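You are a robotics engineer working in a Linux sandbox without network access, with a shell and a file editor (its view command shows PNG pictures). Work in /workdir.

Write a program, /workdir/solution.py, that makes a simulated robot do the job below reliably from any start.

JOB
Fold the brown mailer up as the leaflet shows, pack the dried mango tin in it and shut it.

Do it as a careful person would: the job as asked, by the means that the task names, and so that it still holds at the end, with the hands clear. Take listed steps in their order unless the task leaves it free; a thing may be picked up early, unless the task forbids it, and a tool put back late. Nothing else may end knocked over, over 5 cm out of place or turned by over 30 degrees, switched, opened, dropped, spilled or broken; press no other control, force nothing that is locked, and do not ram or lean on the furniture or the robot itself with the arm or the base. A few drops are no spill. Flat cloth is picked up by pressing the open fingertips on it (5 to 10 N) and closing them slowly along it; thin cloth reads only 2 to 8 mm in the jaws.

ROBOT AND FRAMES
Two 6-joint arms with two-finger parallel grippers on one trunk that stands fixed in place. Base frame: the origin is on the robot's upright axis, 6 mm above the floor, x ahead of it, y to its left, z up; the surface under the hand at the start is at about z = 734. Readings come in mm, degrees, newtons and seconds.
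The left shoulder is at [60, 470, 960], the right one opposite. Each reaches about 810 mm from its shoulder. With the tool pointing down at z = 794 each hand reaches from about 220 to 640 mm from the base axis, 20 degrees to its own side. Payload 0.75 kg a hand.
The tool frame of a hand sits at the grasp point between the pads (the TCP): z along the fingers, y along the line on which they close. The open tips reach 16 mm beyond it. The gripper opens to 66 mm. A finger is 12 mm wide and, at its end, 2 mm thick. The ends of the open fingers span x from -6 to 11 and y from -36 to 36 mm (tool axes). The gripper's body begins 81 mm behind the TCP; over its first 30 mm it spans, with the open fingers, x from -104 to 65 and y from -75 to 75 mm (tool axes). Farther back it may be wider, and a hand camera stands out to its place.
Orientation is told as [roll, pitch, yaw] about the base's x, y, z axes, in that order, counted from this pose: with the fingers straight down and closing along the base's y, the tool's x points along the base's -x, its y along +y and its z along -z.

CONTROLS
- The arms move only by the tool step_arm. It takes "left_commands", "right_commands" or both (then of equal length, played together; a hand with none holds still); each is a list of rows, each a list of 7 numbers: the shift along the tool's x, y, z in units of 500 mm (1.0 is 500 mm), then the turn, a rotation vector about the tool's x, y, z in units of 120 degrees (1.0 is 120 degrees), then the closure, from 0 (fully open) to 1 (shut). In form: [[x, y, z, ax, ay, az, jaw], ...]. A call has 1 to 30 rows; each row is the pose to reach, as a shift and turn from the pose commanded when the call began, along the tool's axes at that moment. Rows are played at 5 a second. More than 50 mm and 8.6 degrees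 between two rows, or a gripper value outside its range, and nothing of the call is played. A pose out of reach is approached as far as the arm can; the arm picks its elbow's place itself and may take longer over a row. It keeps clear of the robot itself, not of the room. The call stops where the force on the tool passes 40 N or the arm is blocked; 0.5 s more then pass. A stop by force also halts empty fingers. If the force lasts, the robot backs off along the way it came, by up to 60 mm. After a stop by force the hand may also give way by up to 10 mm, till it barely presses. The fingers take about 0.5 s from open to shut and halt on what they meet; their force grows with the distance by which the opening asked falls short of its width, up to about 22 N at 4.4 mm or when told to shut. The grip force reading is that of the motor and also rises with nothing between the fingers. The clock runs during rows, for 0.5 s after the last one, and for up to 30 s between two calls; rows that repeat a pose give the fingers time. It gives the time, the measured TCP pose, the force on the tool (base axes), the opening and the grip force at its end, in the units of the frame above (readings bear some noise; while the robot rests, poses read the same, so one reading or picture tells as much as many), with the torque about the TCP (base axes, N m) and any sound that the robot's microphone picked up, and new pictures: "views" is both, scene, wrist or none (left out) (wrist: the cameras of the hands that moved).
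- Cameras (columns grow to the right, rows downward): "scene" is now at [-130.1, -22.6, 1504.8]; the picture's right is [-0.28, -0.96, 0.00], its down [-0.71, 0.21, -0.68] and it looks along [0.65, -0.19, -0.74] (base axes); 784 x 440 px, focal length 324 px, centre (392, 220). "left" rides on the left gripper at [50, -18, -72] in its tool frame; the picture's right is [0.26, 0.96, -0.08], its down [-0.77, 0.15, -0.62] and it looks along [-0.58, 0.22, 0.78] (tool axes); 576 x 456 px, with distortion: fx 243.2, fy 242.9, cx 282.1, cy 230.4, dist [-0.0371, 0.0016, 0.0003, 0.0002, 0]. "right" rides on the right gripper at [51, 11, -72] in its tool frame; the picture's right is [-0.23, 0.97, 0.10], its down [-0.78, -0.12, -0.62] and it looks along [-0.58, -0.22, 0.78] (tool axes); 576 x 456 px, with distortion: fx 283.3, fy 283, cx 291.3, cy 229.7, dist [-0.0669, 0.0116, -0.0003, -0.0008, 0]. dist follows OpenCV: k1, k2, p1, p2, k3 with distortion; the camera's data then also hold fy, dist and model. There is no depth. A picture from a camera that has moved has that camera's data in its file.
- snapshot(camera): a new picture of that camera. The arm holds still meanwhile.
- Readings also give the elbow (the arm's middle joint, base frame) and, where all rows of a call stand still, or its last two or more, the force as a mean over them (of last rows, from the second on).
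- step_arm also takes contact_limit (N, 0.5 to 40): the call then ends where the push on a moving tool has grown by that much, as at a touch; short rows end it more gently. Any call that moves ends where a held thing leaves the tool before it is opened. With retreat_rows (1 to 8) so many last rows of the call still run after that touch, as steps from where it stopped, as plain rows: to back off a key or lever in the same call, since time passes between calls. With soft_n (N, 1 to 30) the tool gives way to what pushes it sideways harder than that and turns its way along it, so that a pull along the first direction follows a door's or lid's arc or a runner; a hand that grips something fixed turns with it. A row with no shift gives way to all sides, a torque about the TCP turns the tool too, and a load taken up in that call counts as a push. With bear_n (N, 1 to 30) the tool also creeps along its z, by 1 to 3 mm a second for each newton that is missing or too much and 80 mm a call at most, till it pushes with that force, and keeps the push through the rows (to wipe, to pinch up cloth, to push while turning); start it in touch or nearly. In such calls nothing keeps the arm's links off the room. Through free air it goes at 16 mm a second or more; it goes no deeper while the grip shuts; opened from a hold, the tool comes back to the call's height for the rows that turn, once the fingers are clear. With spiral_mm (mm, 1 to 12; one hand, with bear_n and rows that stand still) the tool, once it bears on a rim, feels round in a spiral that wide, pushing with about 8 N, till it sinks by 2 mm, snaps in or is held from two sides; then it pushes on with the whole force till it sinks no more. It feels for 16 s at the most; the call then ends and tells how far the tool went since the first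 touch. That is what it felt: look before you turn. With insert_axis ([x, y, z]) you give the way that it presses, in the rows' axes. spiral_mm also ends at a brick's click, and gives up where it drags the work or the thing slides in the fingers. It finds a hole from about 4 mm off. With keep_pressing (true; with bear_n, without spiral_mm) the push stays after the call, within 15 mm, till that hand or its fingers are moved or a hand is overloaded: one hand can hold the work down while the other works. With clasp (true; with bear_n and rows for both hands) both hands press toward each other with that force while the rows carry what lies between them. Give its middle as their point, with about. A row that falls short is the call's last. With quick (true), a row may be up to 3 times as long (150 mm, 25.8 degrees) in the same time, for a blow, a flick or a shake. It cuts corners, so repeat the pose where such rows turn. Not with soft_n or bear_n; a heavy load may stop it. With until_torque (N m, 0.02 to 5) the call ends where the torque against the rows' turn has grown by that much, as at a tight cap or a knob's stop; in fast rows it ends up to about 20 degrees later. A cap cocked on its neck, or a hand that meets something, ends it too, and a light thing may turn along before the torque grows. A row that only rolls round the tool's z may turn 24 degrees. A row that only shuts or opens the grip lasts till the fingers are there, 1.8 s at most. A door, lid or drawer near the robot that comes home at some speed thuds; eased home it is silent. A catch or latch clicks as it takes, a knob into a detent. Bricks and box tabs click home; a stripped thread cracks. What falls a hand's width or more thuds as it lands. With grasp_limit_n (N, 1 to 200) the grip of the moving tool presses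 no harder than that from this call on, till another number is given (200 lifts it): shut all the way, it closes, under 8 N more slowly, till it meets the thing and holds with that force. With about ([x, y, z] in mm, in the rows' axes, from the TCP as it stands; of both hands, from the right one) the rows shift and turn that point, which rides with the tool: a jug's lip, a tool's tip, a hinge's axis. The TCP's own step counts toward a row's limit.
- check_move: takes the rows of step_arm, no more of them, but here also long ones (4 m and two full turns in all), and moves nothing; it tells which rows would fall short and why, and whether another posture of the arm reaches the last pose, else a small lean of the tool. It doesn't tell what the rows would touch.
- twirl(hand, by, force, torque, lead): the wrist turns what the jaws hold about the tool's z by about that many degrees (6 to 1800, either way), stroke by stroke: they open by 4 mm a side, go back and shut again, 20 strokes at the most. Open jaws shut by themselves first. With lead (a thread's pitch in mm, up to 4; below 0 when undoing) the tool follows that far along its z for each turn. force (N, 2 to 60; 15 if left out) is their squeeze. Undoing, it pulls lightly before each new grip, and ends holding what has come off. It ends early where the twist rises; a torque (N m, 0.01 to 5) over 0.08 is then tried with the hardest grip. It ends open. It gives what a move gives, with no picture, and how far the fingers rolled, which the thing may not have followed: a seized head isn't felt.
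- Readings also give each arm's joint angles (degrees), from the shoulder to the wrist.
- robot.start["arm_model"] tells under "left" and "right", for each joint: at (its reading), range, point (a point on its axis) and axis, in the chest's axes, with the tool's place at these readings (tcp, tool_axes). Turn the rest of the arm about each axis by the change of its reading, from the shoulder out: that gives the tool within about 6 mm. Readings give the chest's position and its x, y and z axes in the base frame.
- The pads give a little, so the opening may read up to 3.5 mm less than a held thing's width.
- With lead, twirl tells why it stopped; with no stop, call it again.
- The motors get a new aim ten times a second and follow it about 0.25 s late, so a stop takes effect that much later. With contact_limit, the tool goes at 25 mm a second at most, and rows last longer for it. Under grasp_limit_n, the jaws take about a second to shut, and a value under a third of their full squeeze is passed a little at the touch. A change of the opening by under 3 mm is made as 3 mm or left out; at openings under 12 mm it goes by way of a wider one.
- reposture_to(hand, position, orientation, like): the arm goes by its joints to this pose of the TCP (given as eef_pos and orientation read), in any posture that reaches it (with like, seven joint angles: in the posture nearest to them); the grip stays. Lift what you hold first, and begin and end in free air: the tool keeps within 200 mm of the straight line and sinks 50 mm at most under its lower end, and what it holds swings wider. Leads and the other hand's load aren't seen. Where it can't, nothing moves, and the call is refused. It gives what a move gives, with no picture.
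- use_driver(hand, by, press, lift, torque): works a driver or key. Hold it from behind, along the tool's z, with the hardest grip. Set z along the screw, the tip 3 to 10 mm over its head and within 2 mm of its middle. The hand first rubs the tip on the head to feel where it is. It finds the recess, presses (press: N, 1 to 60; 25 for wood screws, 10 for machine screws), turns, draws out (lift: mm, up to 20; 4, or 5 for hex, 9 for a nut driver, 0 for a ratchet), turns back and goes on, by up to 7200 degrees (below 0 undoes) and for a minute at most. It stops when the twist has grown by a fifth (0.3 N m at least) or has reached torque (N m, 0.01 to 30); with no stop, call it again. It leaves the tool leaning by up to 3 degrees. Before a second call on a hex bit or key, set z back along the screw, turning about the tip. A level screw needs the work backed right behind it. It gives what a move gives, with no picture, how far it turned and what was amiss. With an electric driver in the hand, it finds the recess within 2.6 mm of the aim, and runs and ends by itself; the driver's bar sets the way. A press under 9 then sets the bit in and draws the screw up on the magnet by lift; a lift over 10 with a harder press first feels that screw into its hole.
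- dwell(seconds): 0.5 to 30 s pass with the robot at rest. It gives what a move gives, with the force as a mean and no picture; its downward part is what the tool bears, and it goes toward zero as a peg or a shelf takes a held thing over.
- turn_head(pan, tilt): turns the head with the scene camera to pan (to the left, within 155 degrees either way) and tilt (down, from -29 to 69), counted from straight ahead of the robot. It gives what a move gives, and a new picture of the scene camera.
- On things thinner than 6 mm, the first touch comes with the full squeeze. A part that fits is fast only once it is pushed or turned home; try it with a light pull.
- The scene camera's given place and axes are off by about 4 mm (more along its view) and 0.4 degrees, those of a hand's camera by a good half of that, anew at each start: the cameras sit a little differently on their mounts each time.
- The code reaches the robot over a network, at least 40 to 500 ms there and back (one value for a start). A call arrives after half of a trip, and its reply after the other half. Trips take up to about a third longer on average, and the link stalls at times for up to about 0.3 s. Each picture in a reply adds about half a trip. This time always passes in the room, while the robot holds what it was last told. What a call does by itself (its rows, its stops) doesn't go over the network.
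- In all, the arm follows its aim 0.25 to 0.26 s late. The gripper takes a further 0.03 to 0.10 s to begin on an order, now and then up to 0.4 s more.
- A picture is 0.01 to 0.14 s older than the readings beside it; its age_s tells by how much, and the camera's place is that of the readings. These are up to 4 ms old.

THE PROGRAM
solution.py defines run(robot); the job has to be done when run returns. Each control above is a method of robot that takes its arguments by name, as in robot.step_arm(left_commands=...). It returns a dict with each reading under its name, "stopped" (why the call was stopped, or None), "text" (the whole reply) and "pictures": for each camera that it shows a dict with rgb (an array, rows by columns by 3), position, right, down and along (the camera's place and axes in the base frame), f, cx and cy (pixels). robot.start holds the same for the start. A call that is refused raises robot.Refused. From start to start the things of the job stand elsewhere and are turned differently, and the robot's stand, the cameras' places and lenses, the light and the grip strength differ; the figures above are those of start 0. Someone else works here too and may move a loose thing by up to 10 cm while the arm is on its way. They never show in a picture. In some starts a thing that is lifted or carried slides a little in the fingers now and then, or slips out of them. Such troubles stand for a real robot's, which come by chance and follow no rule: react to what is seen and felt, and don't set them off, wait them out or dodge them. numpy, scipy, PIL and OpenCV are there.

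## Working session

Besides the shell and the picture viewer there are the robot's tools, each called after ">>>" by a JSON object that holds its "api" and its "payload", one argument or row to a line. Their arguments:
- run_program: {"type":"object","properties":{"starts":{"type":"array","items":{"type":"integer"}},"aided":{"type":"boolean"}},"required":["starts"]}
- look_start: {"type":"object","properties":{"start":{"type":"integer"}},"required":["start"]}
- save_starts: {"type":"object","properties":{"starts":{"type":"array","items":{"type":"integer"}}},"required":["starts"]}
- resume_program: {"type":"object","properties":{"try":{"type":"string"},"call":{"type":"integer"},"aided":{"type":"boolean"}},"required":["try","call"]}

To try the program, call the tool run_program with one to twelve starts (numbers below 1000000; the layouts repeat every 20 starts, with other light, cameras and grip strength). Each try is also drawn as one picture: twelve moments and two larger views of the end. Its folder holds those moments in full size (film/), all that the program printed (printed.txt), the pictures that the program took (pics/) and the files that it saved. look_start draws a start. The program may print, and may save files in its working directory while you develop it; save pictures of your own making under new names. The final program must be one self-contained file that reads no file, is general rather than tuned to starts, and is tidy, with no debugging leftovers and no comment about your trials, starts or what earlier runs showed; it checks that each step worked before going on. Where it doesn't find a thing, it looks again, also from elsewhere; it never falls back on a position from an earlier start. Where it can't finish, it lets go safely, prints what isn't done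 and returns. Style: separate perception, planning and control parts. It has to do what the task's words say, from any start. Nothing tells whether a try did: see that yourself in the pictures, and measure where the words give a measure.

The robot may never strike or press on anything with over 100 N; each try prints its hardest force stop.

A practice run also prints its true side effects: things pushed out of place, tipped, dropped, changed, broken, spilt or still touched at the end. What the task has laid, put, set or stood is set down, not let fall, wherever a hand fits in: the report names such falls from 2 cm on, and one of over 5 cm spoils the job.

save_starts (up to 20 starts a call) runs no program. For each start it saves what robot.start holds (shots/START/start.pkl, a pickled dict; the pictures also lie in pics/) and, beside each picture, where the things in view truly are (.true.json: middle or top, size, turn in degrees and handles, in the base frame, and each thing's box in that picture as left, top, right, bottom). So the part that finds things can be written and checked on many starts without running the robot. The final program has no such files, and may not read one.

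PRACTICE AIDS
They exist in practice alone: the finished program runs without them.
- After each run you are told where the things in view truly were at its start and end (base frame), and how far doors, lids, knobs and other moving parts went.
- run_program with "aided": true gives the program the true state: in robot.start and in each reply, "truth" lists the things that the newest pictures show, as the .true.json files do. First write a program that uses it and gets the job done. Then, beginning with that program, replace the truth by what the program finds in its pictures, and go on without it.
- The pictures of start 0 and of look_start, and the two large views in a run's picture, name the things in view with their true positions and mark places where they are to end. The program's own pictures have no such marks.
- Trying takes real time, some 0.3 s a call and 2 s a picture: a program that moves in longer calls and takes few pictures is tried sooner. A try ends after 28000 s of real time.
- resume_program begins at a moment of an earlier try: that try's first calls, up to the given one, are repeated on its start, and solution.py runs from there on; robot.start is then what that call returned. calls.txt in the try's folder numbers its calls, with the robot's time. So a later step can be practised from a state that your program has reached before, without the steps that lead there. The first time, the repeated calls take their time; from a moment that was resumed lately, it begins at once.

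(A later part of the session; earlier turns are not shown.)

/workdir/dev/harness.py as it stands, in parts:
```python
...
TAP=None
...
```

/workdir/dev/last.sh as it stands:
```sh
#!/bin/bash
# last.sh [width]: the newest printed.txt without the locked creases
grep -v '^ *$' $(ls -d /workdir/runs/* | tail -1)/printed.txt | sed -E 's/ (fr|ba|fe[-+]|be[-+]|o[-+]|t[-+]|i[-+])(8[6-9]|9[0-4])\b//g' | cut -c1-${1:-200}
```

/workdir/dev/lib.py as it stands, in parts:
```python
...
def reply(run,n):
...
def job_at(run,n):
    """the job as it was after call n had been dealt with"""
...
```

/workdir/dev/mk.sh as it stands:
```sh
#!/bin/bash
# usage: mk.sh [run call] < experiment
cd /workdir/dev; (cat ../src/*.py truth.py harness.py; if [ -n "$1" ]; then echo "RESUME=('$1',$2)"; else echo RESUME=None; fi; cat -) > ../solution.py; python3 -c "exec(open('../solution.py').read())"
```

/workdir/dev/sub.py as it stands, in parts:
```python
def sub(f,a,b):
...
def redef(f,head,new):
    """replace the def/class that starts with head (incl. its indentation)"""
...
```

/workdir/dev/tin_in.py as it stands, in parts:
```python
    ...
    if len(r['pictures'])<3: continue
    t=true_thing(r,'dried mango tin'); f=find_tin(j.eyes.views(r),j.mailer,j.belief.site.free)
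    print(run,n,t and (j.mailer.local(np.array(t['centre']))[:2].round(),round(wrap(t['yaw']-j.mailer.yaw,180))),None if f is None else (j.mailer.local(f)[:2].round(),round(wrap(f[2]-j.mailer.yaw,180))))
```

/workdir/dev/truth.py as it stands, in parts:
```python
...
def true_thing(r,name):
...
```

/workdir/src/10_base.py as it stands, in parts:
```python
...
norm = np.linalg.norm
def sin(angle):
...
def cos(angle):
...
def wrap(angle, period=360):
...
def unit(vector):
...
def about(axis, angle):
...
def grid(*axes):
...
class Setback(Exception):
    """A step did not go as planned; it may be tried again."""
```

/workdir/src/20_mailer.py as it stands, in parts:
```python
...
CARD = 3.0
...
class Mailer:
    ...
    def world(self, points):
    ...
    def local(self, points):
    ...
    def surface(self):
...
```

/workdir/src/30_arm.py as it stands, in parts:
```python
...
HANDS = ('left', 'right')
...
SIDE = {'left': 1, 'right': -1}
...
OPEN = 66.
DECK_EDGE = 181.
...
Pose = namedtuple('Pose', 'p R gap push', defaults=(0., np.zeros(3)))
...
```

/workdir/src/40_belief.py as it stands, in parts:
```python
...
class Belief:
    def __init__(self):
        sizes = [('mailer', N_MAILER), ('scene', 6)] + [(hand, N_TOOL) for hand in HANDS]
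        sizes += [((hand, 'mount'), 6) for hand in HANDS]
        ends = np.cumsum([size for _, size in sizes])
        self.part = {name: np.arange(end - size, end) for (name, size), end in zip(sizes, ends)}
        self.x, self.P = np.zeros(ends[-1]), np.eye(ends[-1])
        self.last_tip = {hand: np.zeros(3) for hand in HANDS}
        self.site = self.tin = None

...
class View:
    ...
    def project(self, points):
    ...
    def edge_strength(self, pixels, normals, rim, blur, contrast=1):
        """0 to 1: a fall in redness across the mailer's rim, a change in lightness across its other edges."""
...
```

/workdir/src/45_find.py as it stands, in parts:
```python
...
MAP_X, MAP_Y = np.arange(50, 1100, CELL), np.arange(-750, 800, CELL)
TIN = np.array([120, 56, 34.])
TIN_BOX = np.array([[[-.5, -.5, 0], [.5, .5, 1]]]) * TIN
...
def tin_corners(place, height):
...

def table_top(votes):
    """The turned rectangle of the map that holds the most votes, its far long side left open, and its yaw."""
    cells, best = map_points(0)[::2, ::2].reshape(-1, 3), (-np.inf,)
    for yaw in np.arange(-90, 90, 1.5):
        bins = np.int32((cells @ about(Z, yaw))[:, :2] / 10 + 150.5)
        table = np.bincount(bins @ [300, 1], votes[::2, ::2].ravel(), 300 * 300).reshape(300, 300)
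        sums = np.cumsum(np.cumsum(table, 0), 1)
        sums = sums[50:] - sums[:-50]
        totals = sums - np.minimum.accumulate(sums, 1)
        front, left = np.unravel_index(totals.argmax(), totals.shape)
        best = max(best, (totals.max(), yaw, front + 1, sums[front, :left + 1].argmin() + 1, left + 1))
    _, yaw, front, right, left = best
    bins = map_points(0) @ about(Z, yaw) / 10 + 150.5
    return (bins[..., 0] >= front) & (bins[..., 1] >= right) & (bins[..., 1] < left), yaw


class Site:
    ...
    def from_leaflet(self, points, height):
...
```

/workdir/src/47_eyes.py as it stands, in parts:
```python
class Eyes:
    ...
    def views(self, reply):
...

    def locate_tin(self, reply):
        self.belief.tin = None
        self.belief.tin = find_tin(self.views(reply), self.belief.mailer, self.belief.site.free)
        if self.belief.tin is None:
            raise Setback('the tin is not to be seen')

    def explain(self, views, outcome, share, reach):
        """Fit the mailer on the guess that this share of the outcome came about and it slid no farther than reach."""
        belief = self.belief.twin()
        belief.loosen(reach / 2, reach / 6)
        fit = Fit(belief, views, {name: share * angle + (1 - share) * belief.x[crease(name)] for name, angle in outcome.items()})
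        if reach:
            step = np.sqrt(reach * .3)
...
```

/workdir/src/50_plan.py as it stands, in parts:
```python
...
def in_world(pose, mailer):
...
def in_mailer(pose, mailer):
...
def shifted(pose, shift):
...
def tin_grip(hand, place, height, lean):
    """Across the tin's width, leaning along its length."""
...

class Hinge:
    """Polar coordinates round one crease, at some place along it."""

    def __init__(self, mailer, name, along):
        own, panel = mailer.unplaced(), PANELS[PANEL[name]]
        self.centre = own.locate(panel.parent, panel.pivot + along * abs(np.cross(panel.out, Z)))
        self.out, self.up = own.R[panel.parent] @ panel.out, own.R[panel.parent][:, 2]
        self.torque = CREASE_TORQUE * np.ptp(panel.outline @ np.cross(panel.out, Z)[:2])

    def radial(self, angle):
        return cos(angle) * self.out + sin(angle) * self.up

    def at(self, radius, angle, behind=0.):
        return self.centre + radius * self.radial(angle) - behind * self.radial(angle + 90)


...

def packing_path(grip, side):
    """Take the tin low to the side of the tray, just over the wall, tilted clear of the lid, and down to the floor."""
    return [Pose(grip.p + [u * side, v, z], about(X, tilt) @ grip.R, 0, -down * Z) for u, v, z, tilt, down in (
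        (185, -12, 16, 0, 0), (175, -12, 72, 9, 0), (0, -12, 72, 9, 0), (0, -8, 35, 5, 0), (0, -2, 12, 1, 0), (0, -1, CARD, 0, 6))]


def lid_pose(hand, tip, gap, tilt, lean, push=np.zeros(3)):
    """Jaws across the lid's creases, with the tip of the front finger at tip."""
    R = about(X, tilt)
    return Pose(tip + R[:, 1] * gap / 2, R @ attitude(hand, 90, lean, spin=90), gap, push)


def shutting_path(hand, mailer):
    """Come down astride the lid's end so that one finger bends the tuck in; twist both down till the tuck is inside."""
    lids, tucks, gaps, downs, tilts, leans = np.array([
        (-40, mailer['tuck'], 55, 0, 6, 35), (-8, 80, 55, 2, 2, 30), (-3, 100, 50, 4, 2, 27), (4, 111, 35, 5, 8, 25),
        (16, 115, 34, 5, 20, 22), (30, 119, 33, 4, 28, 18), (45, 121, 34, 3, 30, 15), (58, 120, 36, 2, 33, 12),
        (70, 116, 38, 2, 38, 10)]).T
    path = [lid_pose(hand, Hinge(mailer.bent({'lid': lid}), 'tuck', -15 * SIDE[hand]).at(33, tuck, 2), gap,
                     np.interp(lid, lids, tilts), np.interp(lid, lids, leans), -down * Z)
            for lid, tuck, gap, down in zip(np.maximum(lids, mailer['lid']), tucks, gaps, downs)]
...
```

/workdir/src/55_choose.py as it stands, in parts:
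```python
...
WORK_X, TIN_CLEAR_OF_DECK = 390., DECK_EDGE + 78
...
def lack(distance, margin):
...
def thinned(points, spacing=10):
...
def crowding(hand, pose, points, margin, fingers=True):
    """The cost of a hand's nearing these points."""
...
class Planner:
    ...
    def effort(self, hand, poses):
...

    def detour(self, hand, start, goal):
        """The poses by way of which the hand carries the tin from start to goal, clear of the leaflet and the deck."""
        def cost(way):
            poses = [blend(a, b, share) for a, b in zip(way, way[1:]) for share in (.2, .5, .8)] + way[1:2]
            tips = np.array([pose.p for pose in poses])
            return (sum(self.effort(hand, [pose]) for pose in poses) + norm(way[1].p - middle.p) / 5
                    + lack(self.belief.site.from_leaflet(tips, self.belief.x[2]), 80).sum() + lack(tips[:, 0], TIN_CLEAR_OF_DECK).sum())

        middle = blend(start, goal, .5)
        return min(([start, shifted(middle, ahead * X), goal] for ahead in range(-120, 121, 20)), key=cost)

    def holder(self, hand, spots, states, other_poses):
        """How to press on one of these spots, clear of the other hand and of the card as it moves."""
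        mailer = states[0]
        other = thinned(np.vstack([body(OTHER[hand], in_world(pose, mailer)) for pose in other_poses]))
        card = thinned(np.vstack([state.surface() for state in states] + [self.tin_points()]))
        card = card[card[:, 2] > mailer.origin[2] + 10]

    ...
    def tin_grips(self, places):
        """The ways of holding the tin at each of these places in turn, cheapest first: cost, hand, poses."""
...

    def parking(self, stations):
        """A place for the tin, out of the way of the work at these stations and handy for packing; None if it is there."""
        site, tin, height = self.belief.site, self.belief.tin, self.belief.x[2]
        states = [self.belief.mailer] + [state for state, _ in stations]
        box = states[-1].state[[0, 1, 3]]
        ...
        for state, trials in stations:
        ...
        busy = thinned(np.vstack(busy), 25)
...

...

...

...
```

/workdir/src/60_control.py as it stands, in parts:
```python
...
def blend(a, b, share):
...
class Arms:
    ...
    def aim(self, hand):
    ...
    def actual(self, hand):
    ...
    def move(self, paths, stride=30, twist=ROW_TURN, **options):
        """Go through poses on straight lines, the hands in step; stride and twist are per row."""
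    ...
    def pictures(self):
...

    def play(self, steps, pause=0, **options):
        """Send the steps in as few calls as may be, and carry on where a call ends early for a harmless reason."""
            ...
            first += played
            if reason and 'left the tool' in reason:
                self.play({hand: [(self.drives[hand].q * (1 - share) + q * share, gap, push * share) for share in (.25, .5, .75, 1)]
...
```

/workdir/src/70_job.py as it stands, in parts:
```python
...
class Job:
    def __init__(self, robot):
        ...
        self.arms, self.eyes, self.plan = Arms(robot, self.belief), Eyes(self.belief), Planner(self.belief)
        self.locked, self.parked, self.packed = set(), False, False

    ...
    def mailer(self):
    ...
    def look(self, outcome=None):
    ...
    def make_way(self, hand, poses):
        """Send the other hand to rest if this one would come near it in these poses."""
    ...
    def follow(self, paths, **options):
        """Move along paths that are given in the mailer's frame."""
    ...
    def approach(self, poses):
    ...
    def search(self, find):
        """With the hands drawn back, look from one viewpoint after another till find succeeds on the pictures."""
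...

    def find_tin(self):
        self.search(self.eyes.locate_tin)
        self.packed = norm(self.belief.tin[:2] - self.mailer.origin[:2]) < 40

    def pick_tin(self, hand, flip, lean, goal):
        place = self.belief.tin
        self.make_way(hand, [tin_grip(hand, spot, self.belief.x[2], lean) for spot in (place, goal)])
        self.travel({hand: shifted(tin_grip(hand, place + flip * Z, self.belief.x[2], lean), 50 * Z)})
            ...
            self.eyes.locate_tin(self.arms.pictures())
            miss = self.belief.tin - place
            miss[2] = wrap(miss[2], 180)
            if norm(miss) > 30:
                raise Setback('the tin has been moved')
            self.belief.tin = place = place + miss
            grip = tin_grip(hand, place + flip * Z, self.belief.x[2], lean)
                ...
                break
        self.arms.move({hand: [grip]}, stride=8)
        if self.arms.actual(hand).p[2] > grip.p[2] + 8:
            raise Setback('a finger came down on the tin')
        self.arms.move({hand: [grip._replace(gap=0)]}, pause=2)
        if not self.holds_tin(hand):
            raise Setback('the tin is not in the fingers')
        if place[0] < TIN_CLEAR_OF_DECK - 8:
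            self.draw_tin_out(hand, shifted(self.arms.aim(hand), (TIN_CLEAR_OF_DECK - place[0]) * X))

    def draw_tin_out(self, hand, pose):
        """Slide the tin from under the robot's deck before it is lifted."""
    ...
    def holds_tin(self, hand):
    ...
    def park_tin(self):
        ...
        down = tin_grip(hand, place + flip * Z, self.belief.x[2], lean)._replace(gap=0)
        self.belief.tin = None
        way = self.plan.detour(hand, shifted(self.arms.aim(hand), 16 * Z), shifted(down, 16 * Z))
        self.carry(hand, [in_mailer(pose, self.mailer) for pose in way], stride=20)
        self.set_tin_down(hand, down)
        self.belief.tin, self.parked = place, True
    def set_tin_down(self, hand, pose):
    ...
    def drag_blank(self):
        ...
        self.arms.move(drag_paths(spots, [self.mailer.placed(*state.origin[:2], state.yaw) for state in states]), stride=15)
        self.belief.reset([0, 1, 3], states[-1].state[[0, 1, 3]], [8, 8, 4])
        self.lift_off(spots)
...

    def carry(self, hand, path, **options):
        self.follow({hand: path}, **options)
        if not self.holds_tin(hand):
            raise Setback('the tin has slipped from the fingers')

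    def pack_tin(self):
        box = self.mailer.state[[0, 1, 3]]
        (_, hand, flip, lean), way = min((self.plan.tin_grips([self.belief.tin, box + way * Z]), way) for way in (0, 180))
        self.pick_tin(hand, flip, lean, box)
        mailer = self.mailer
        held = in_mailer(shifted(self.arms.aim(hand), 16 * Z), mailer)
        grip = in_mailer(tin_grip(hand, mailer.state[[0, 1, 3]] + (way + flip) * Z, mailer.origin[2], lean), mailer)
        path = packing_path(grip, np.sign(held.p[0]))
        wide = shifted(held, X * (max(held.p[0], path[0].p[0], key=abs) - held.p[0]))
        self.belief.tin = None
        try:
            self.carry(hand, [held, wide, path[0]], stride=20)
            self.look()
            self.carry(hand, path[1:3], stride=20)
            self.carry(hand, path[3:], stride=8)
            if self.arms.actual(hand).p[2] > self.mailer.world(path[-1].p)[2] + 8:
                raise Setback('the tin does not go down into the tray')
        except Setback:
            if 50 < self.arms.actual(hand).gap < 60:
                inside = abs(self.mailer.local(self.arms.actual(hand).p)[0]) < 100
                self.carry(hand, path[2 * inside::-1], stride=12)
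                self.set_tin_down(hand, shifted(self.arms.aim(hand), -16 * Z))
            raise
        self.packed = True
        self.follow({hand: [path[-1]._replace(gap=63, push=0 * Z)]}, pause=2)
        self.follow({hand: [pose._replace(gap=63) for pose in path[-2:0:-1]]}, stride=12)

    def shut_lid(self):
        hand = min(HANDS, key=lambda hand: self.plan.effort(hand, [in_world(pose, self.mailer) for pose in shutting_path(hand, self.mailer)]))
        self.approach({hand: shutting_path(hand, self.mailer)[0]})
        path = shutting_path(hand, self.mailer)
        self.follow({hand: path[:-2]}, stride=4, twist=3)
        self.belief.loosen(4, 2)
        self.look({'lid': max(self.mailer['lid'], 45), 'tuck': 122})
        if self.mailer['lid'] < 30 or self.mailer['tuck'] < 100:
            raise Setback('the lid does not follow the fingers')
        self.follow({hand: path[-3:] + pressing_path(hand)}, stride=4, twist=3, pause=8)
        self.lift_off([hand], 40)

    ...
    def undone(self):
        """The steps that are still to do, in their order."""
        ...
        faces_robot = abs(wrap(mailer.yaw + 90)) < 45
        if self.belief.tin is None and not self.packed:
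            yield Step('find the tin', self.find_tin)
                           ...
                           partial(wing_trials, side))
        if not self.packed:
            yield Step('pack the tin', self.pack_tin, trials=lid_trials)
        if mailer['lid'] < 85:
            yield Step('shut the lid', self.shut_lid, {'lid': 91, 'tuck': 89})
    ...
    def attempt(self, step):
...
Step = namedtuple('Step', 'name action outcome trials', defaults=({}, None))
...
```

```bash
cd /workdir && python3 - <<'E'
exec(open('/workdir/dev/sub.py').read())
sub(45,"TIN = np.array([120, 56, 34.])","TIN, LABEL = np.array([120, 56, 34.]), np.array([102, 45, 34.])")
sub(45,"def table_top(votes):",'''def tin_frames(poses):
    """The middle and axes of a tin whose lower end rests on the mailer's floor; a pose is u, v, yaw and pitch."""
    u, v, yaw, pitch = np.transpose(poses)
    height = CARD + (TIN[0] * abs(sin(pitch)) + TIN[2] * cos(pitch)) / 2
    return np.stack([u, v, height], -1), about(Z, yaw) @ about(Y, pitch)


def label_scores(views, mailer, poses, step):
    """How well the tin's white label fits at each pose: the redness falls inward across all its sides."""
    rim = np.array([grid(np.linspace(-.36, .36, 4), [.5], [.5]) @ about(Z, angle) for angle in (0, 90, 180, 270)])
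    middles, axes = tin_frames(poses)
    points, onward = (mailer.world(middles[:, None] + np.einsum('nij,kj->nki', axes, part.reshape(-1, 3) * LABEL))
                      for part in (rim, rim + (rim[:, 1:2] - rim[:, :1]) / 10))
    total = 0
    for view in views:
        pixels, pixel = view.project(points), norm(mailer.origin - view.eye) / view.data['f']
        normals = unit(view.project(onward) - pixels)[..., ::-1] * [-1, 1]
        sides = view.edge_strength(pixels, normals, np.array(True), max(1., round(.4 * step / pixel)), contrast=2)
        total += np.sqrt(sides.reshape(-1, 2, 2, 4).mean(3).prod(1)).mean(1)
    return total / len(views)


def find_tin_at_tray(views, mailer):
    """The pose of the tin if it lies in the tray or leans on a side wall, else None."""
    poses = grid(np.arange(-160, 161, 8), np.arange(-32, 33, 8), np.arange(-24, 25, 12), np.arange(-70, 71, 10))
    poses = poses[(abs(poses[:, 0]) < 30) == (abs(poses[:, 3]) < 15)]
    poses = poses[np.argsort(-label_scores(views, mailer, poses, 8))[:30]]
    for step in (4, 2, 1):
        poses = (poses[:, None] + grid(*[[-step, 0, step]] * 4)).reshape(-1, 4)
        poses = poses[np.argsort(-label_scores(views, mailer, poses, step))[:30]]
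    return poses[0] if label_scores(views, mailer, poses[:1], 1) > .3 else None


def table_top(votes):''')
E
sed -i 's/f=find_tin(j.eyes.views(r),j.mailer,j.belief.site.free)/V=j.eyes.views(r); f=find_tin_at_tray(V,j.mailer)/; s/(j.mailer.local(f)\[:2\].round(),round(wrap(f\[2\]-j.mailer.yaw,180)))/(f,label_scores(V,j.mailer,f[None],1))/' dev/tin_in.py
cat >> dev/tin_in.py <<'E'
    n=int(re.search(r'STEP #(\d+) \d+s pack the tin',txt).group(1)); j=job_at(run,n); V=j.eyes.views(reply(run,n)); _ls=label_scores
    def label_scores(*a): global LAST; LAST=_ls(*a); return LAST
    find_tin_at_tray(V,j.mailer); print('   empty',LAST,end=''); label_scores=_ls
E
time python3 dev/tin_in.py
```

```text
087_start2 261 (array([-2., -3.]), 1) (array([-1., -5.,  1.,  0.]), array([0.89]))
   empty [0.12]087_start3 250 (array([ 1., -6.]), 1) (array([ 3., -6.,  1.,  0.]), array([0.88]))
   empty [0.15]087_start4 249 (array([-1., -5.]), 0) (array([ 1., -2.,  0., -1.]), array([0.82]))
   empty [0.13]087_start9 229 (array([-4.,  2.]), 0) (array([-3., -3.,  0., -1.]), array([0.9]))
   empty [0.13]088_start10 231 (array([-2., -4.]), 0) (array([ 1., -3.,  0.,  0.]), array([0.88]))
   empty [0.11]088_start12 239 (array([-1., -8.]), 0) (array([ 0., -5.,  0., -1.]), array([0.87]))
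   empty [0.13]088_start13 244 (array([-1., -6.]), 1) (array([ 0., -6.,  0., -1.]), array([0.86]))
   empty [0.14]090_start1 242 (array([-2., -3.]), 0) (array([-2., -4.,  0.,  0.]), array([0.87]))
   empty [0.15]090_start14 236 (array([ 2., -3.]), 1) (array([ 2., -5.,  1.,  1.]), array([0.92]))
   empty [0.16]090_start18 238 (array([-5., -4.]), 0) (array([-1., -3.,  0.,  0.]), array([0.88]))
   empty [0.14]090_start19 254 (array([-0., -6.]), 0) (array([ 2., -4.,  0.,  0.]), array([0.87]))
   empty [0.17]090_start5 231 (array([-2., -6.]), -1) (array([-4., -6., -1.,  0.]), array([0.9]))
   empty [0.12]094_start0 263 (array([-6., -0.]), 0) (array([-4., -5.,  0.,  0.]), array([0.89]))
   empty [0.12]094_start11 279 (array([ 3., -4.]), -1) (array([ 2., -3.,  0.,  0.]), array([0.81]))
   empty [0.14]095_start6 243 (array([ 1., -1.]), 0) (array([ 2., -4.,  0.,  0.]), array([0.88]))
   empty [0.1]102_start27 304 (array([-7., -6.]), -2) (array([-2., -7., -2., -1.]), array([0.83]))
   empty [0.11]102_start28 303 (array([-3., -2.]), 0) (array([ 0., -6.,  0., -1.]), array([0.79]))
   empty [0.13]102_start57 265 (array([ 4., -8.]), -1) (array([ 3., -4., -1.,  0.]), array([0.88]))
   empty [0.13]102_start7 279 (array([-2., -7.]), -1) (array([ 1., -5., -1., -1.]), array([0.75]))
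   empty [0.12]102_start8 292 (array([-4., -4.]), 1) (array([-3., -6.,  0., -1.]), array([0.86]))
   empty [0.15]
real	0m20.074s
user	0m18.094s
sys	0m2.057s
```

```bash
cd /workdir && python3 - <<'E'
exec(open('/workdir/dev/sub.py').read())
sub(45,"poses[:1], 1) > .3 else","poses[:1], 1) > .33 else")
sub(60,"def play(self, steps, pause=0, **options):","def play(self, steps, pause=0, laden=False, **options):")
sub(60,"if reason and 'left the tool' in reason:","if reason and 'left the tool' in reason and not laden:")
sub(40,"self.site = self.tin = None","self.site = self.tin = self.tin_at_tray = None")
redef(47,'    def locate_tin','''
    def locate_tin(self, reply):
        """Find the tin at the tray, or else on the table."""
        belief, mailer = self.belief, self.belief.mailer
        belief.tin = None
        views = self.views(reply)
        belief.tin_at_tray = find_tin_at_tray(views, mailer) if mailer['outer', 1] > 80 else None
        if belief.tin_at_tray is None:
            belief.tin = find_tin(views, mailer, belief.site.free)
            if belief.tin is None:
                raise Setback('the tin is not to be seen')
''')
redef(50,'def packing_path','''
def packing_path(grip, side):
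    """Take the tin low to the side of the tray, just over the wall, tilted clear of the lid, and down to the floor."""
    return [Pose(grip.p + [u * side, v, z], about(X, tilt) @ grip.R, 0, -down * Z) for u, v, z, tilt, down in (
        (185, -12, 16, 0, 0), (175, -12, 74, 9, 0), (0, -12, 74, 9, 0), (0, -8, 35, 5, 0), (0, 0, 12, 1, 0), (0, 2, CARD, 0, 6))]


def stray_grip(grip, pose):
    """A grip on the tin in the middle of the tray, carried over to where the tin lies."""
    (middle, home), (axes, _) = tin_frames([pose, 0 * pose])
    return Pose(middle + axes @ (grip.p + CARD * Z - home), axes @ grip.R, OPEN)


def lies_packed(pose):
    """Whether the tin lies flat in the tray, clear of where the wings and the tuck come down."""
    if pose is None or abs(pose[3]) > 8:
        return False
    u, v, _ = tin_corners(pose[:3], 0).T
    return abs(u).max() < 75 and v.min() > -46
''')
sub(55,"    def parking(self","""    def packing_grip(self, pose):
        \"\"\"The hand and its grip, in the mailer's frame, for a tin that is to go from this pose to the middle of the tray.\"\"\"
        mailer = self.belief.mailer
        card = thinned(mailer.surface())

        def cost(option):
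            hand, grip = option
            poses = [in_world(step, mailer) for step in (grip, stray_grip(grip, pose))]
            return self.effort(hand, poses) + sum(crowding(hand, step, card, 15, False) + 20 * step.R[2, 2] for step in poses)

        return min(((hand, tray_grip(hand, mailer, flip, lean)) for hand, flip, lean in product(HANDS, (0, 180), range(-30, 31, 10))),
                   key=cost)

    def parking(self""")
sub(50,"class Hinge:",'''def tray_grip(hand, mailer, flip, lean):
    return in_mailer(tin_grip(hand, mailer.place + flip * Z, mailer.origin[2], lean), mailer)


class Hinge:''')
redef(70,'    def find_tin','''
    def find_tin(self):
        try:
            self.eyes.locate_tin(self.arms.pictures())
        except Setback:
            self.search(self.eyes.locate_tin)
''')
sub(70,"""            miss = self.belief.tin - place
            miss[2] = wrap(miss[2], 180)
            if norm(miss) > 30:
                raise Setback('the tin has been moved')
""","""            if self.belief.tin is None or norm(miss := wrap(self.belief.tin - place, np.array([9e9, 9e9, 180]))) > 30:
                raise Setback('the tin has been moved')
""".replace("9e9","1e4"))
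redef(70,'    def carry','''
    def carry(self, hand, path, **options):
        self.follow({hand: path}, laden=True, **options)
        if not self.holds_tin(hand):
            raise Setback('the tin has slipped from the fingers')
''')
redef(70,'    def pack_tin','''
    def pack_tin(self):
        box = self.mailer.place
        (_, hand, flip, lean), way = min((self.plan.tin_grips([self.belief.tin, box + way * Z]), way) for way in (0, 180))
        self.pick_tin(hand, flip, lean, box)
        held = shifted(self.arms.aim(hand), 16 * Z)
        path = packing_path(tray_grip(hand, self.mailer, way + flip, lean), np.sign(self.mailer.local(held.p)[0]))
        self.put_tin_in(hand, self.plan.detour(hand, held, in_world(path[0], self.mailer)) + path[1:2], path)

    def straighten_tin(self):
        """Take the tin from where it has come to lie in or on the tray, and put it in properly."""
        pose = self.belief.tin_at_tray
        hand, grip = self.plan.packing_grip(pose)
        take = stray_grip(grip, pose)
        self.belief.tin_at_tray = None
        self.make_way(hand, [in_world(take, self.mailer)])
        self.approach({hand: shifted(take, -50 * take.R[:, 2])})
        self.grasp_tin(hand, in_world(take, self.mailer))
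        path = packing_path(grip, -SIDE[hand])
        self.put_tin_in(hand, [shifted(take, 60 * Z)._replace(gap=0)], path)

    def put_tin_in(self, hand, way, path):
        """Carry the tin this way to above the tray and down the path; if that fails, set it down beside the tray."""
        try:
            self.carry(hand, way + path[2:3], stride=20)
            self.look()
            self.carry(hand, path[2:], stride=8)
            if self.arms.actual(hand).p[2] > self.mailer.world(path[-1].p)[2] + 15:
                raise Setback('the tin does not go down into the tray')
        except Setback:
            if 50 < self.arms.actual(hand).gap < 60:
                inside = abs(self.mailer.local(self.arms.actual(hand).p)[0]) < 30
                self.carry(hand, path[2 * inside:0:-1] + path[1::-1], stride=12)
                self.set_tin_down(hand, shifted(self.arms.aim(hand), -16 * Z))
            raise
        self.follow({hand: [path[-1]._replace(gap=63, push=0 * Z)]}, pause=2)
        self.follow({hand: [pose._replace(gap=63) for pose in path[-2:0:-1]]}, stride=12)
''')
sub(70,"""        self.arms.move({hand: [grip]}, stride=8)
        if self.arms.actual(hand).p[2] > grip.p[2] + 8:
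            raise Setback('a finger came down on the tin')
        self.arms.move({hand: [grip._replace(gap=0)]}, pause=2)
        if not self.holds_tin(hand):
            raise Setback('the tin is not in the fingers')
        if place[0] < TIN_CLEAR_OF_DECK - 8:
            self.draw_tin_out(hand, shifted(self.arms.aim(hand), (TIN_CLEAR_OF_DECK - place[0]) * X))
""","""        self.grasp_tin(hand, grip)
        if place[0] < TIN_CLEAR_OF_DECK - 8:
            self.draw_tin_out(hand, shifted(self.arms.aim(hand), (TIN_CLEAR_OF_DECK - place[0]) * X))

    def grasp_tin(self, hand, grip):
        self.belief.tin = None
        self.arms.move({hand: [grip]}, stride=8)
        if self.arms.actual(hand).p[2] > grip.p[2] + 8:
            raise Setback('a finger came down on the tin')
        self.arms.move({hand: [grip._replace(gap=0)]}, pause=2)
        if not self.holds_tin(hand):
            raise Setback('the tin is not in the fingers')
""")
sub(70,"""        self.belief.tin = None
        way = self.plan.detour(hand, shifted(self.arms.aim(hand), 16 * Z), shifted(down, 16 * Z))
        self.carry(hand, [in_mailer(pose, self.mailer) for pose in way], stride=20)
""","""        self.carry(hand, self.plan.detour(hand, shifted(self.arms.aim(hand), 16 * Z), shifted(down, 16 * Z)), stride=20)
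""")
redef(55,'    def detour','''
    def detour(self, hand, start, goal):
        """A low path for the tin, in the mailer's frame, that keeps off the tray, the leaflet and the deck."""
        mailer, middle = self.belief.mailer, blend(start, goal, .5)
        card = thinned(mailer.surface(), 15)
        card = card[card[:, 2] > mailer.origin[2] + 12]

        def cost(way):
            poses = [blend(a, b, share) for a, b in zip(way, way[1:]) for share in (.2, .5, .8)] + way[1:2]
            tips = np.array([pose.p for pose in poses])
            gaps = (self.belief.site.from_leaflet(tips, mailer.origin[2]), tips[:, 0] - DECK_EDGE,
                    norm(tips[:, None, :2] - card[:, :2], axis=-1).min(1, initial=80))
            return sum(self.effort(hand, [pose]) for pose in poses) + lack(np.array(gaps), 80).sum() + norm(way[1].p - middle.p) / 5

        shifts = grid(*[np.arange(-120, 121, 30)] * 2, [0])
        return [in_mailer(pose, mailer) for pose in min(([start, shifted(middle, shift), goal] for shift in shifts), key=cost)]
''')
sub(70,"self.locked, self.parked, self.packed = set(), False, False","self.locked, self.parked, self.crosswise = set(), False, None")
sub(70,"if self.belief.tin is None and not self.packed:","if self.belief.tin is None and self.belief.tin_at_tray is None:")
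sub(70,"""        if not self.packed:
            yield Step('pack the tin', self.pack_tin, trials=lid_trials)
""","""        if self.belief.tin_at_tray is None:
            yield Step('pack the tin', self.pack_tin, trials=lid_trials)
        elif not lies_packed(self.belief.tin_at_tray):
            yield Step('lay the tin straight in the tray', self.straighten_tin)
""")
import re
for f in ('50_plan','55_choose','70_job'):
    p=f'/workdir/src/{f}.py'; s=open(p).read(); open(p,'w').write(s.replace('.state[[0, 1, 3]]','.place'))
E
grep -n "class Mailer" -A32 src/20_mailer.py
```

```text
101:class Mailer:
102-    """The mailer in one state: x, y, table height, yaw, then the angles of all creases."""
103-
104-    def __init__(self, state):
105-        self.state = state = np.array(state[:N_MAILER], float)
106-        self.origin, self.yaw = state[:3], state[3]
107-        bends = turn(AXES * state[3:, None])
108-        self.R, self.t = np.empty_like(bends), np.empty_like(PIVOTS)
109-        self.R[0], self.t[0] = about(Z, self.yaw), self.origin
110-        for k, panel in enumerate(PANELS[1:], 1):
111-            self.R[k] = self.R[panel.parent] @ bends[k]
112-            self.t[k] = self.t[panel.parent] + (self.R[panel.parent] - self.R[k]) @ panel.pivot
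113-        self.axes = self.R[0]
114-
115-    def __getitem__(self, name):
116-        return self.state[crease(name)]
117-
118-    def bent(self, angles):
119-        state = self.state.copy()
120-        for name, angle in angles.items():
121-            state[crease(name)] = angle
122-        return Mailer(state)
123-
124-    def placed(self, x, y, yaw):
125-        return Mailer(np.r_[x, y, self.state[2], yaw, self.state[4:]])
126-
127-    def unplaced(self):
128-        return Mailer(np.r_[0, 0, 0, 0, self.state[4:]])
129-
130-    def locate(self, panels, points):
131-        """Where places of the flat blank are now."""
132-        return apply(self.R[panels], points) + self.t[panels]
133-
```

```bash
cd /workdir && python3 - <<'E'
exec(open('/workdir/dev/sub.py').read())
sub(20,"self.origin, self.yaw = state[:3], state[3]","self.origin, self.yaw, self.place = state[:3], state[3], state[[0, 1, 3]]")
E
cat > dev/drops.py <<'E'
def tinnote(j):
    t=true_thing(TAP.last,'dried mango tin'); print('   TIN',t and (j.mailer.local(np.array(t['centre'])).round(),round(wrap(t['yaw']-j.mailer.yaw,180)),t['tilt']),j.belief.tin,j.belief.tin_at_tray)
def main(j):
    put=j.put_tin_in
    def drop(hand,way,path):
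        if not DROPS: return put(hand,way,path)
        u=DROPS.pop(0); print('DROP',u)
        j.carry(hand,way+[blend(path[2],path[1],u/175)],stride=20)
        j.arms.move({hand:[j.arms.aim(hand)._replace(gap=62)]},pause=3)
        raise Setback('dropped')
    j.put_tin_in=drop
    for k in range(24):
        s=next(j.undone())
        if 'shut' in s.name: break
        j.attempt(s); tinnote(j)
E
(echo "DROPS=[120,60,100,40,140,78,0]"; cat dev/drops.py) | dev/mk.sh 102_start57 252
```

```text
(no output)
```

>>> {"api": "resume_program", "payload": {
  "try": "102_start57",
  "call": 252,
  "aided": true
}}

```text
start 57: the program ran to its end; ended at 1264 s after 172 calls; force stops 0; side effects: none; picture: runs/105_start57/film.png
truly, at the start (base frame, mm): brown mailer middle [270.0, 326.0, 750.0], turned -120.0 degrees; dried mango tin middle [240.0, -68.0, 765.0], turned -34.0 degrees; brown mailer inside top [273.0, 324.0, 751.0], turned -120.0 degrees; brown mailer left front ear middle [255.0, 464.0, 750.0], turned to -0.0 degrees (shut 90.0, open 0.0); brown mailer front wall middle [198.0, 367.0, 750.0], turned to 0.0 degrees (shut 90.0, open 0.0); brown mailer left outer wall middle [328.0, 428.0, 750.0], turned to -0.0 degrees (shut 90.0, open 0.0); brown mailer left wall top middle [343.0, 454.0, 750.0], turned to 0.0 degrees (shut 90.0, open 0.0); brown mailer left inner wall middle [358.0, 479.0, 750.0], turned to 0.0 degrees (shut 90.0, open 0.0); brown mailer left back ear middle [396.0, 382.0, 750.0], turned to 0.0 degrees (shut 90.0, open 0.0); brown mailer back wall middle [342.0, 284.0, 750.0], turned to -0.0 degrees (shut 90.0, open 0.0); brown mailer right outer wall middle [211.0, 224.0, 750.0], turned to -0.0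 degrees (shut 90.0, open 0.0); oregano jar middle [160.0, -742.0, 782.0], turned -96.0 degrees; brown mailer right wall top middle [196.0, 198.0, 750.0], turned to 0.0 degrees (shut 90.0, open 0.0); brown mailer right inner wall middle [181.0, 173.0, 750.0], turned to 0.0 degrees (shut 90.0, open 0.0); brown mailer right back ear middle [284.0, 188.0, 750.0], turned to 0.0 degrees (shut 90.0, open 0.0); brown mailer left lid wing middle [462.0, 328.0, 750.0], turned to 0.0 degrees (shut 90.0, open 0.0)
truly, at the end (base frame, mm): brown mailer middle [452.0, 722.0, 750.0], turned -90.0 degrees; dried mango tin middle [425.0, 723.0, 768.0], turned -90.0 degrees; brown mailer inside top [456.0, 722.0, 751.0], turned -90.0 degrees; brown mailer tuck flap middle [516.0, 722.0, 928.0], turned to 50.2 degrees (shut 90.0, open 0.0); brown mailer lid middle [520.0, 722.0, 857.0], turned to -10.9 degrees (shut 90.0, open 0.0); brown mailer right lid wing middle [500.0, 643.0, 862.0], turned to 90.0 degrees (shut 90.0, open 0.0); brown mailer left lid wing middle [502.0, 804.0, 862.0], turned to 81.4 degrees (shut 90.0, open 0.0); brown mailer front wall middle [395.0, 723.0, 776.0], turned to 88.9 degrees (shut 90.0, open 0.0); brown mailer right wall top middle [451.0, 635.0, 803.0], turned to 92.7 degrees (shut 90.0, open 0.0); brown mailer left wall top middle [453.0, 810.0, 803.0], turned to 91.1 degrees (shut 90.0, open 0.0); brown mailer right front ear middle [419.0, 635.0, 776.0], turned to 89.5 degrees (shut 90.0, open 0.0); brown mailer right inner wall middle [452.0, 639.0, 777.0], turned to 86.6 degrees (shut 90.0, open 0.0); brown mailer right outer wall middle [451.0, 631.0, 777.0], turned to 89.5 degrees (shut 90.0, open 0.0); brown mailer back wall middle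 [509.0, 722.0, 777.0], turned to 89.7 degrees (shut 90.0, open 0.0); brown mailer left front ear middle [420.0, 810.0, 776.0], turned to 89.5 degrees (shut 90.0, open 0.0); brown mailer left inner wall middle [453.0, 806.0, 777.0], turned to 88.1 degrees (shut 90.0, open 0.0)
truly, parts that move: brown mailer left front ear turns from 90 (shut) to 0 (open) degrees: -0 at the start, -26.8 to 172 on the way, 89.5 at the end; brown mailer front wall turns from 90 (shut) to 0 (open) degrees: 0 at the start, 0 to 148.3 on the way, 88.9 at the end; brown mailer left outer wall turns from 90 (shut) to 0 (open) degrees: -0 at the start, -1.4 to 90.5 on the way, 89.5 at the end; brown mailer left wall top turns from 90 (shut) to 0 (open) degrees: 0 at the start, -0.2 to 94.1 on the way, 91.1 at the end; brown mailer left inner wall turns from 90 (shut) to 0 (open) degrees: 0 at the start, -0.1 to 109.1 on the way, 88.1 at the end; brown mailer left back ear turns from 90 (shut) to 0 (open) degrees: 0 at the start, -18 to 164.8 on the way, 89.5 at the end; brown mailer back wall turns from 90 (shut) to 0 (open) degrees: -0 at the start, -0 to 144.8 on the way, 89.7 at the end; brown mailer right outer wall turns from 90 (shut) to 0 (open) degrees: -0 at the start, -0 to 90.5 on the way, 89.5 at the end
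```

```bash
cd /workdir && dev/last.sh 130 | grep -v '=>'
```

```text
STEP #252 766s pack the tin
DROP 120
Trying to pack the tin: dropped.
#263 794s look q0.78 [365 -1 749 y-89] li(-13) tu51 w-82 w+92 | [362 -1 750 y-89 t0] tu50 w-82 w+90
   TIN (array([-128.,  -19.,   51.]), 0, 37) None None
STEP #263 794s find the tin
#269 806s look q0.76 [365 -2 749 y-89] li(-13) tu51 w-82 w+92 | [362 -1 750 y-89 t0] tu50 w-82 w+90
   TIN (array([-128.,  -19.,   51.]), 0, 37) None [-127.  -19.   -1.  -37.]
STEP #269 806s lay the tin straight in the tray
#271 809s look q0.73 [365 -1 749 y-89] li(-13) tu52 w-82 w+92 | [362 -1 750 y-89 t0] li(-12) w-82 w+90
DROP 60
Trying to lay the tin straight in the tray: dropped.
#278 826s look q0.83 [365 -1 749 y-89] li(-13) tu52 w-81 w+92 | [361 -1 750 y-89 t0] tu50 w-82 w+90
   TIN (array([-26., -18.,  46.]), 0, 27) None None
STEP #278 826s find the tin
#281 830s look q0.82 [365 -1 749 y-89] li(-13) tu51 w-81 w+92 | [361 -1 750 y-89 t0] tu50 w-82 w+90
   TIN (array([-26., -18.,  46.]), 0, 27) None [-26. -15.   0.  27.]
STEP #281 830s lay the tin straight in the tray
#283 836s look q0.86 [365 -1 749 y-89] li(-13) tu51 w-81 w+92 | [361 -1 750 y-89 t0] li(-14) tu50 w-82 w+90
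DROP 100
Trying to lay the tin straight in the tray: dropped.
#290 850s look q0.77 [366 -2 749 y-90] li(-13) tu51 w-81 w+92 | [363 -2 750 y-90 t0] tu50 w-82 w+90
   TIN (array([-127.,  -20.,   51.]), 0, 38) None None
STEP #290 850s find the tin
#296 862s look q0.76 [366 -2 749 y-90] li(-13) tu51 w-81 w+92 | [363 -2 750 y-90 t0] tu50 w-82 w+90
   TIN (array([-128.,  -20.,   51.]), 0, 38) None [-127.  -20.    0.  -37.]
STEP #296 862s lay the tin straight in the tray
#298 865s look q0.72 [366 -2 749 y-90] li(-13) tu51 w-81 w+92 | [363 -2 750 y-90 t0] li(-12) tu50 w-82 w+90
DROP 40
Trying to lay the tin straight in the tray: dropped.
#305 881s look q0.82 [366 -3 749 y-89] li(-13) tu51 w-81 w+92 | [363 -3 750 y-90 t0] tu50 w-82 w+90
   TIN (array([-25., -20.,  46.]), -1, 27) None None
STEP #305 881s find the tin
#308 885s look q0.83 [366 -3 749 y-89] li(-12) tu51 w-81 w+92 | [363 -3 750 y-90 t0] tu50 w-82 w+90
   TIN (array([-25., -20.,  46.]), -1, 27) None [-25. -16.   0.  26.]
STEP #308 885s lay the tin straight in the tray
#311 896s look q0.73 [366 -3 749 y-90] li(-12) tu51 w-81 w+92 | [363 -3 750 y-90 t0] li(-14) tu50 w-82 w+90
DROP 140
Trying to lay the tin straight in the tray: dropped.
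#318 916s look q0.76 [369 -3 749 y-90] li(-13) tu51 w-81 w+93 | [366 -3 750 y-90 t0] tu50 w-82 w+90
   TIN (array([-146.,  -28.,   46.]), -1, 30) None None
STEP #318 916s find the tin
#321 919s look q0.76 [369 -3 749 y-90] li(-13) tu51 w-81 w+92 | [366 -3 750 y-90 t0] tu50 w-82 w+90
   TIN (array([-146.,  -27.,   46.]), -1, 30) None [-145.  -26.    0.  -26.]
STEP #321 919s lay the tin straight in the tray
#323 928s look q0.76 [369 -3 749 y-90] li(-13) tu51 w-81 w+93 | [366 -3 750 y-90 t0] li(-12) w-82 w+90
DROP 78
Trying to lay the tin straight in the tray: dropped.
#331 949s look q0.79 [369 -2 749 y-91] li(-12) tu51 w-81 w+92 | [366 -1 750 y-91 t0] tu50 w-82 w+90
   TIN (array([-48., -21.,  52.]), 0, 35) None None
STEP #331 949s find the tin
#334 952s look q0.77 [369 -2 749 y-91] li(-12) tu51 w-81 w+93 | [366 -1 750 y-91 t0] tu50 w-82 w+90
   TIN (array([-48., -21.,  52.]), 0, 35) None [-49. -18.  -1.  33.]
STEP #334 952s lay the tin straight in the tray
#336 959s look q0.80 [369 -2 749 y-91] li(-12) tu51 w-81 w+92 | [366 -1 750 y-91 t0] li(-12) tu50 w-82 w+90
DROP 0
Trying to lay the tin straight in the tray: dropped.
#343 975s look q0.83 [370 -0 749 y-92] li(-13) tu51 w-81 w+92 | [367 0 750 y-92 t0] tu50 w-82 w+90
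   TIN (array([ -1., -23.,  21.]), 3, 0) None None
STEP #343 975s find the tin
#346 978s look q0.83 [370 -0 749 y-92] li(-13) tu51 w-81 w+92 | [367 0 750 y-92 t0] tu50 w-82 w+90
   TIN (array([ -1., -23.,  21.]), 3, 0) None [  0. -20.   2.   0.]
STEP #346 978s lay the tin straight in the tray
#349 988s look q0.92 [370 -0 749 y-92] li(-13) tu51 w-81 w+92 | [367 0 750 y-92 t0] li(-12) w-82
Trying to lay the tin straight in the tray: a finger came down on the tin.
#354 1002s look q0.80 [377 -12 749 y-91] li(-13) tu50 w-82 w+92 | [374 -12 750 y-92 t0] li(-12) tu50 w-82 w+90
   TIN (array([ -1., -24.,  21.]), 2, 0) None None
STEP #354 1002s find the tin
#357 1006s look q0.83 [377 -12 749 y-92] li(-13) tu50 w-82 w+92 | [374 -12 750 y-92 t0] tu50 w-82 w+90
   TIN (array([ -1., -24.,  21.]), 3, 0) None [ -1. -21.   2.   0.]
STEP #357 1006s lay the tin straight in the tray
#360 1016s look q0.89 [377 -12 749 y-92] li(-12) tu51 w-82 w+91 | [374 -12 750 y-92 t0] li(-12) w-82 w+90
#364 1042s LOOK FAILED the mailer is not where it should be | [392 -13 821 y-92 t9] li(-11) tu50 w-81 w+90
Trying to lay the tin straight in the tray: the mailer is not where it should be.
#371 1064s look q0.84 [397 170 749 y-92] li(-12) tu50 w-81 w+91 | [394 169 750 y-92 t0] li(-11) tu50 w-81 w+90
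   TIN (array([  2., -31.,  21.]), 0, 0) None None
STEP #371 1064s find the tin
#374 1072s look q0.88 [397 170 749 y-91] li(-12) tu50 w-82 w+91 | [394 169 750 y-92 t0] li(-11) tu50 w-81 w+90
   TIN (array([  2., -31.,  21.]), -1, 0) None [  1. -27.  -1.   0.]
STEP #374 1072s lay the tin straight in the tray
#377 1082s look q0.87 [397 170 749 y-92] li(-12) tu51 w-82 w+90 | [394 169 750 y-92 t0] li(-11) tu50 w-81 w+90
#381 1108s LOOK FAILED the mailer is not where it should be | [410 172 826 y-91 t9] li(-11) tu50 w-81 w+90
Trying to lay the tin straight in the tray: the mailer is not where it should be.
#388 1130s look q0.90 [418 353 749 y-91] li(-12) tu51 w-82 w+90 | [415 352 750 y-91 t0] li(-11) tu50 w-81 w+90
   TIN (array([  1., -31.,  20.]), 0, 0) None None
STEP #388 1130s find the tin
#391 1138s look q0.89 [417 353 749 y-91] li(-12) tu51 w-82 w+90 | [415 352 750 y-91 t0] li(-11) tu50 w-81 w+90
   TIN (array([  1., -30.,  20.]), 0, 0) None [  1. -27.  -1.  -1.]
STEP #391 1138s lay the tin straight in the tray
#394 1148s look q0.89 [417 353 749 y-91] li(-12) tu51 w-81 w+89 | [415 352 750 y-91 t0] li(-11) w-81 w+90
#398 1174s LOOK FAILED the mailer is not where it should be | [430 355 826 y-90 t9] li(-11) tu50 w-81 w+90
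Trying to lay the tin straight in the tray: the mailer is not where it should be.
#406 1197s look q0.94 [435 535 749 y-91] li(-12) tu52 w-81 w+90 | [433 535 750 y-91 t0] li(-11) tu50 w-81 w+90
   TIN (array([  1., -29.,  20.]), 0, 0) None None
STEP #406 1197s find the tin
#408 1204s look q0.93 [435 535 749 y-91] li(-12) tu52 w-81 w+90 | [433 535 750 y-91 t0] li(-11) tu50 w-81 w+90
   TIN (array([  1., -29.,  20.]), 0, 0) None [  2. -27.  -1.  -2.]
STEP #408 1204s lay the tin straight in the tray
#411 1213s look q0.94 [435 535 749 y-91] li(-12) tu52 w-81 w+90 | [433 535 750 y-91 t0] li(-11) tu50 w-81 w+90
#415 1239s LOOK FAILED the mailer is not where it should be | [447 540 825 y-89 t9] li(-11) tu50 w-81 w+90
Trying to lay the tin straight in the tray: the mailer is not where it should be.
#422 1258s look q0.94 [453 723 749 y-90] li(-12) tu53 w-79 w+88 | [452 722 750 y-90 t0] li(-11) tu50 w-81 w+90
   TIN (array([ -0., -28.,  20.]), 0, 0) None None
STEP #422 1258s find the tin
#424 1264s look q0.92 [453 723 749 y-90] li(-12) tu53 w-79 w+88 | [452 722 750 y-90 t0] li(-11) tu50 w-81 w+90
   TIN (array([  0., -28.,  20.]), 0, 0) None [  0. -26.   0.  -2.]
```

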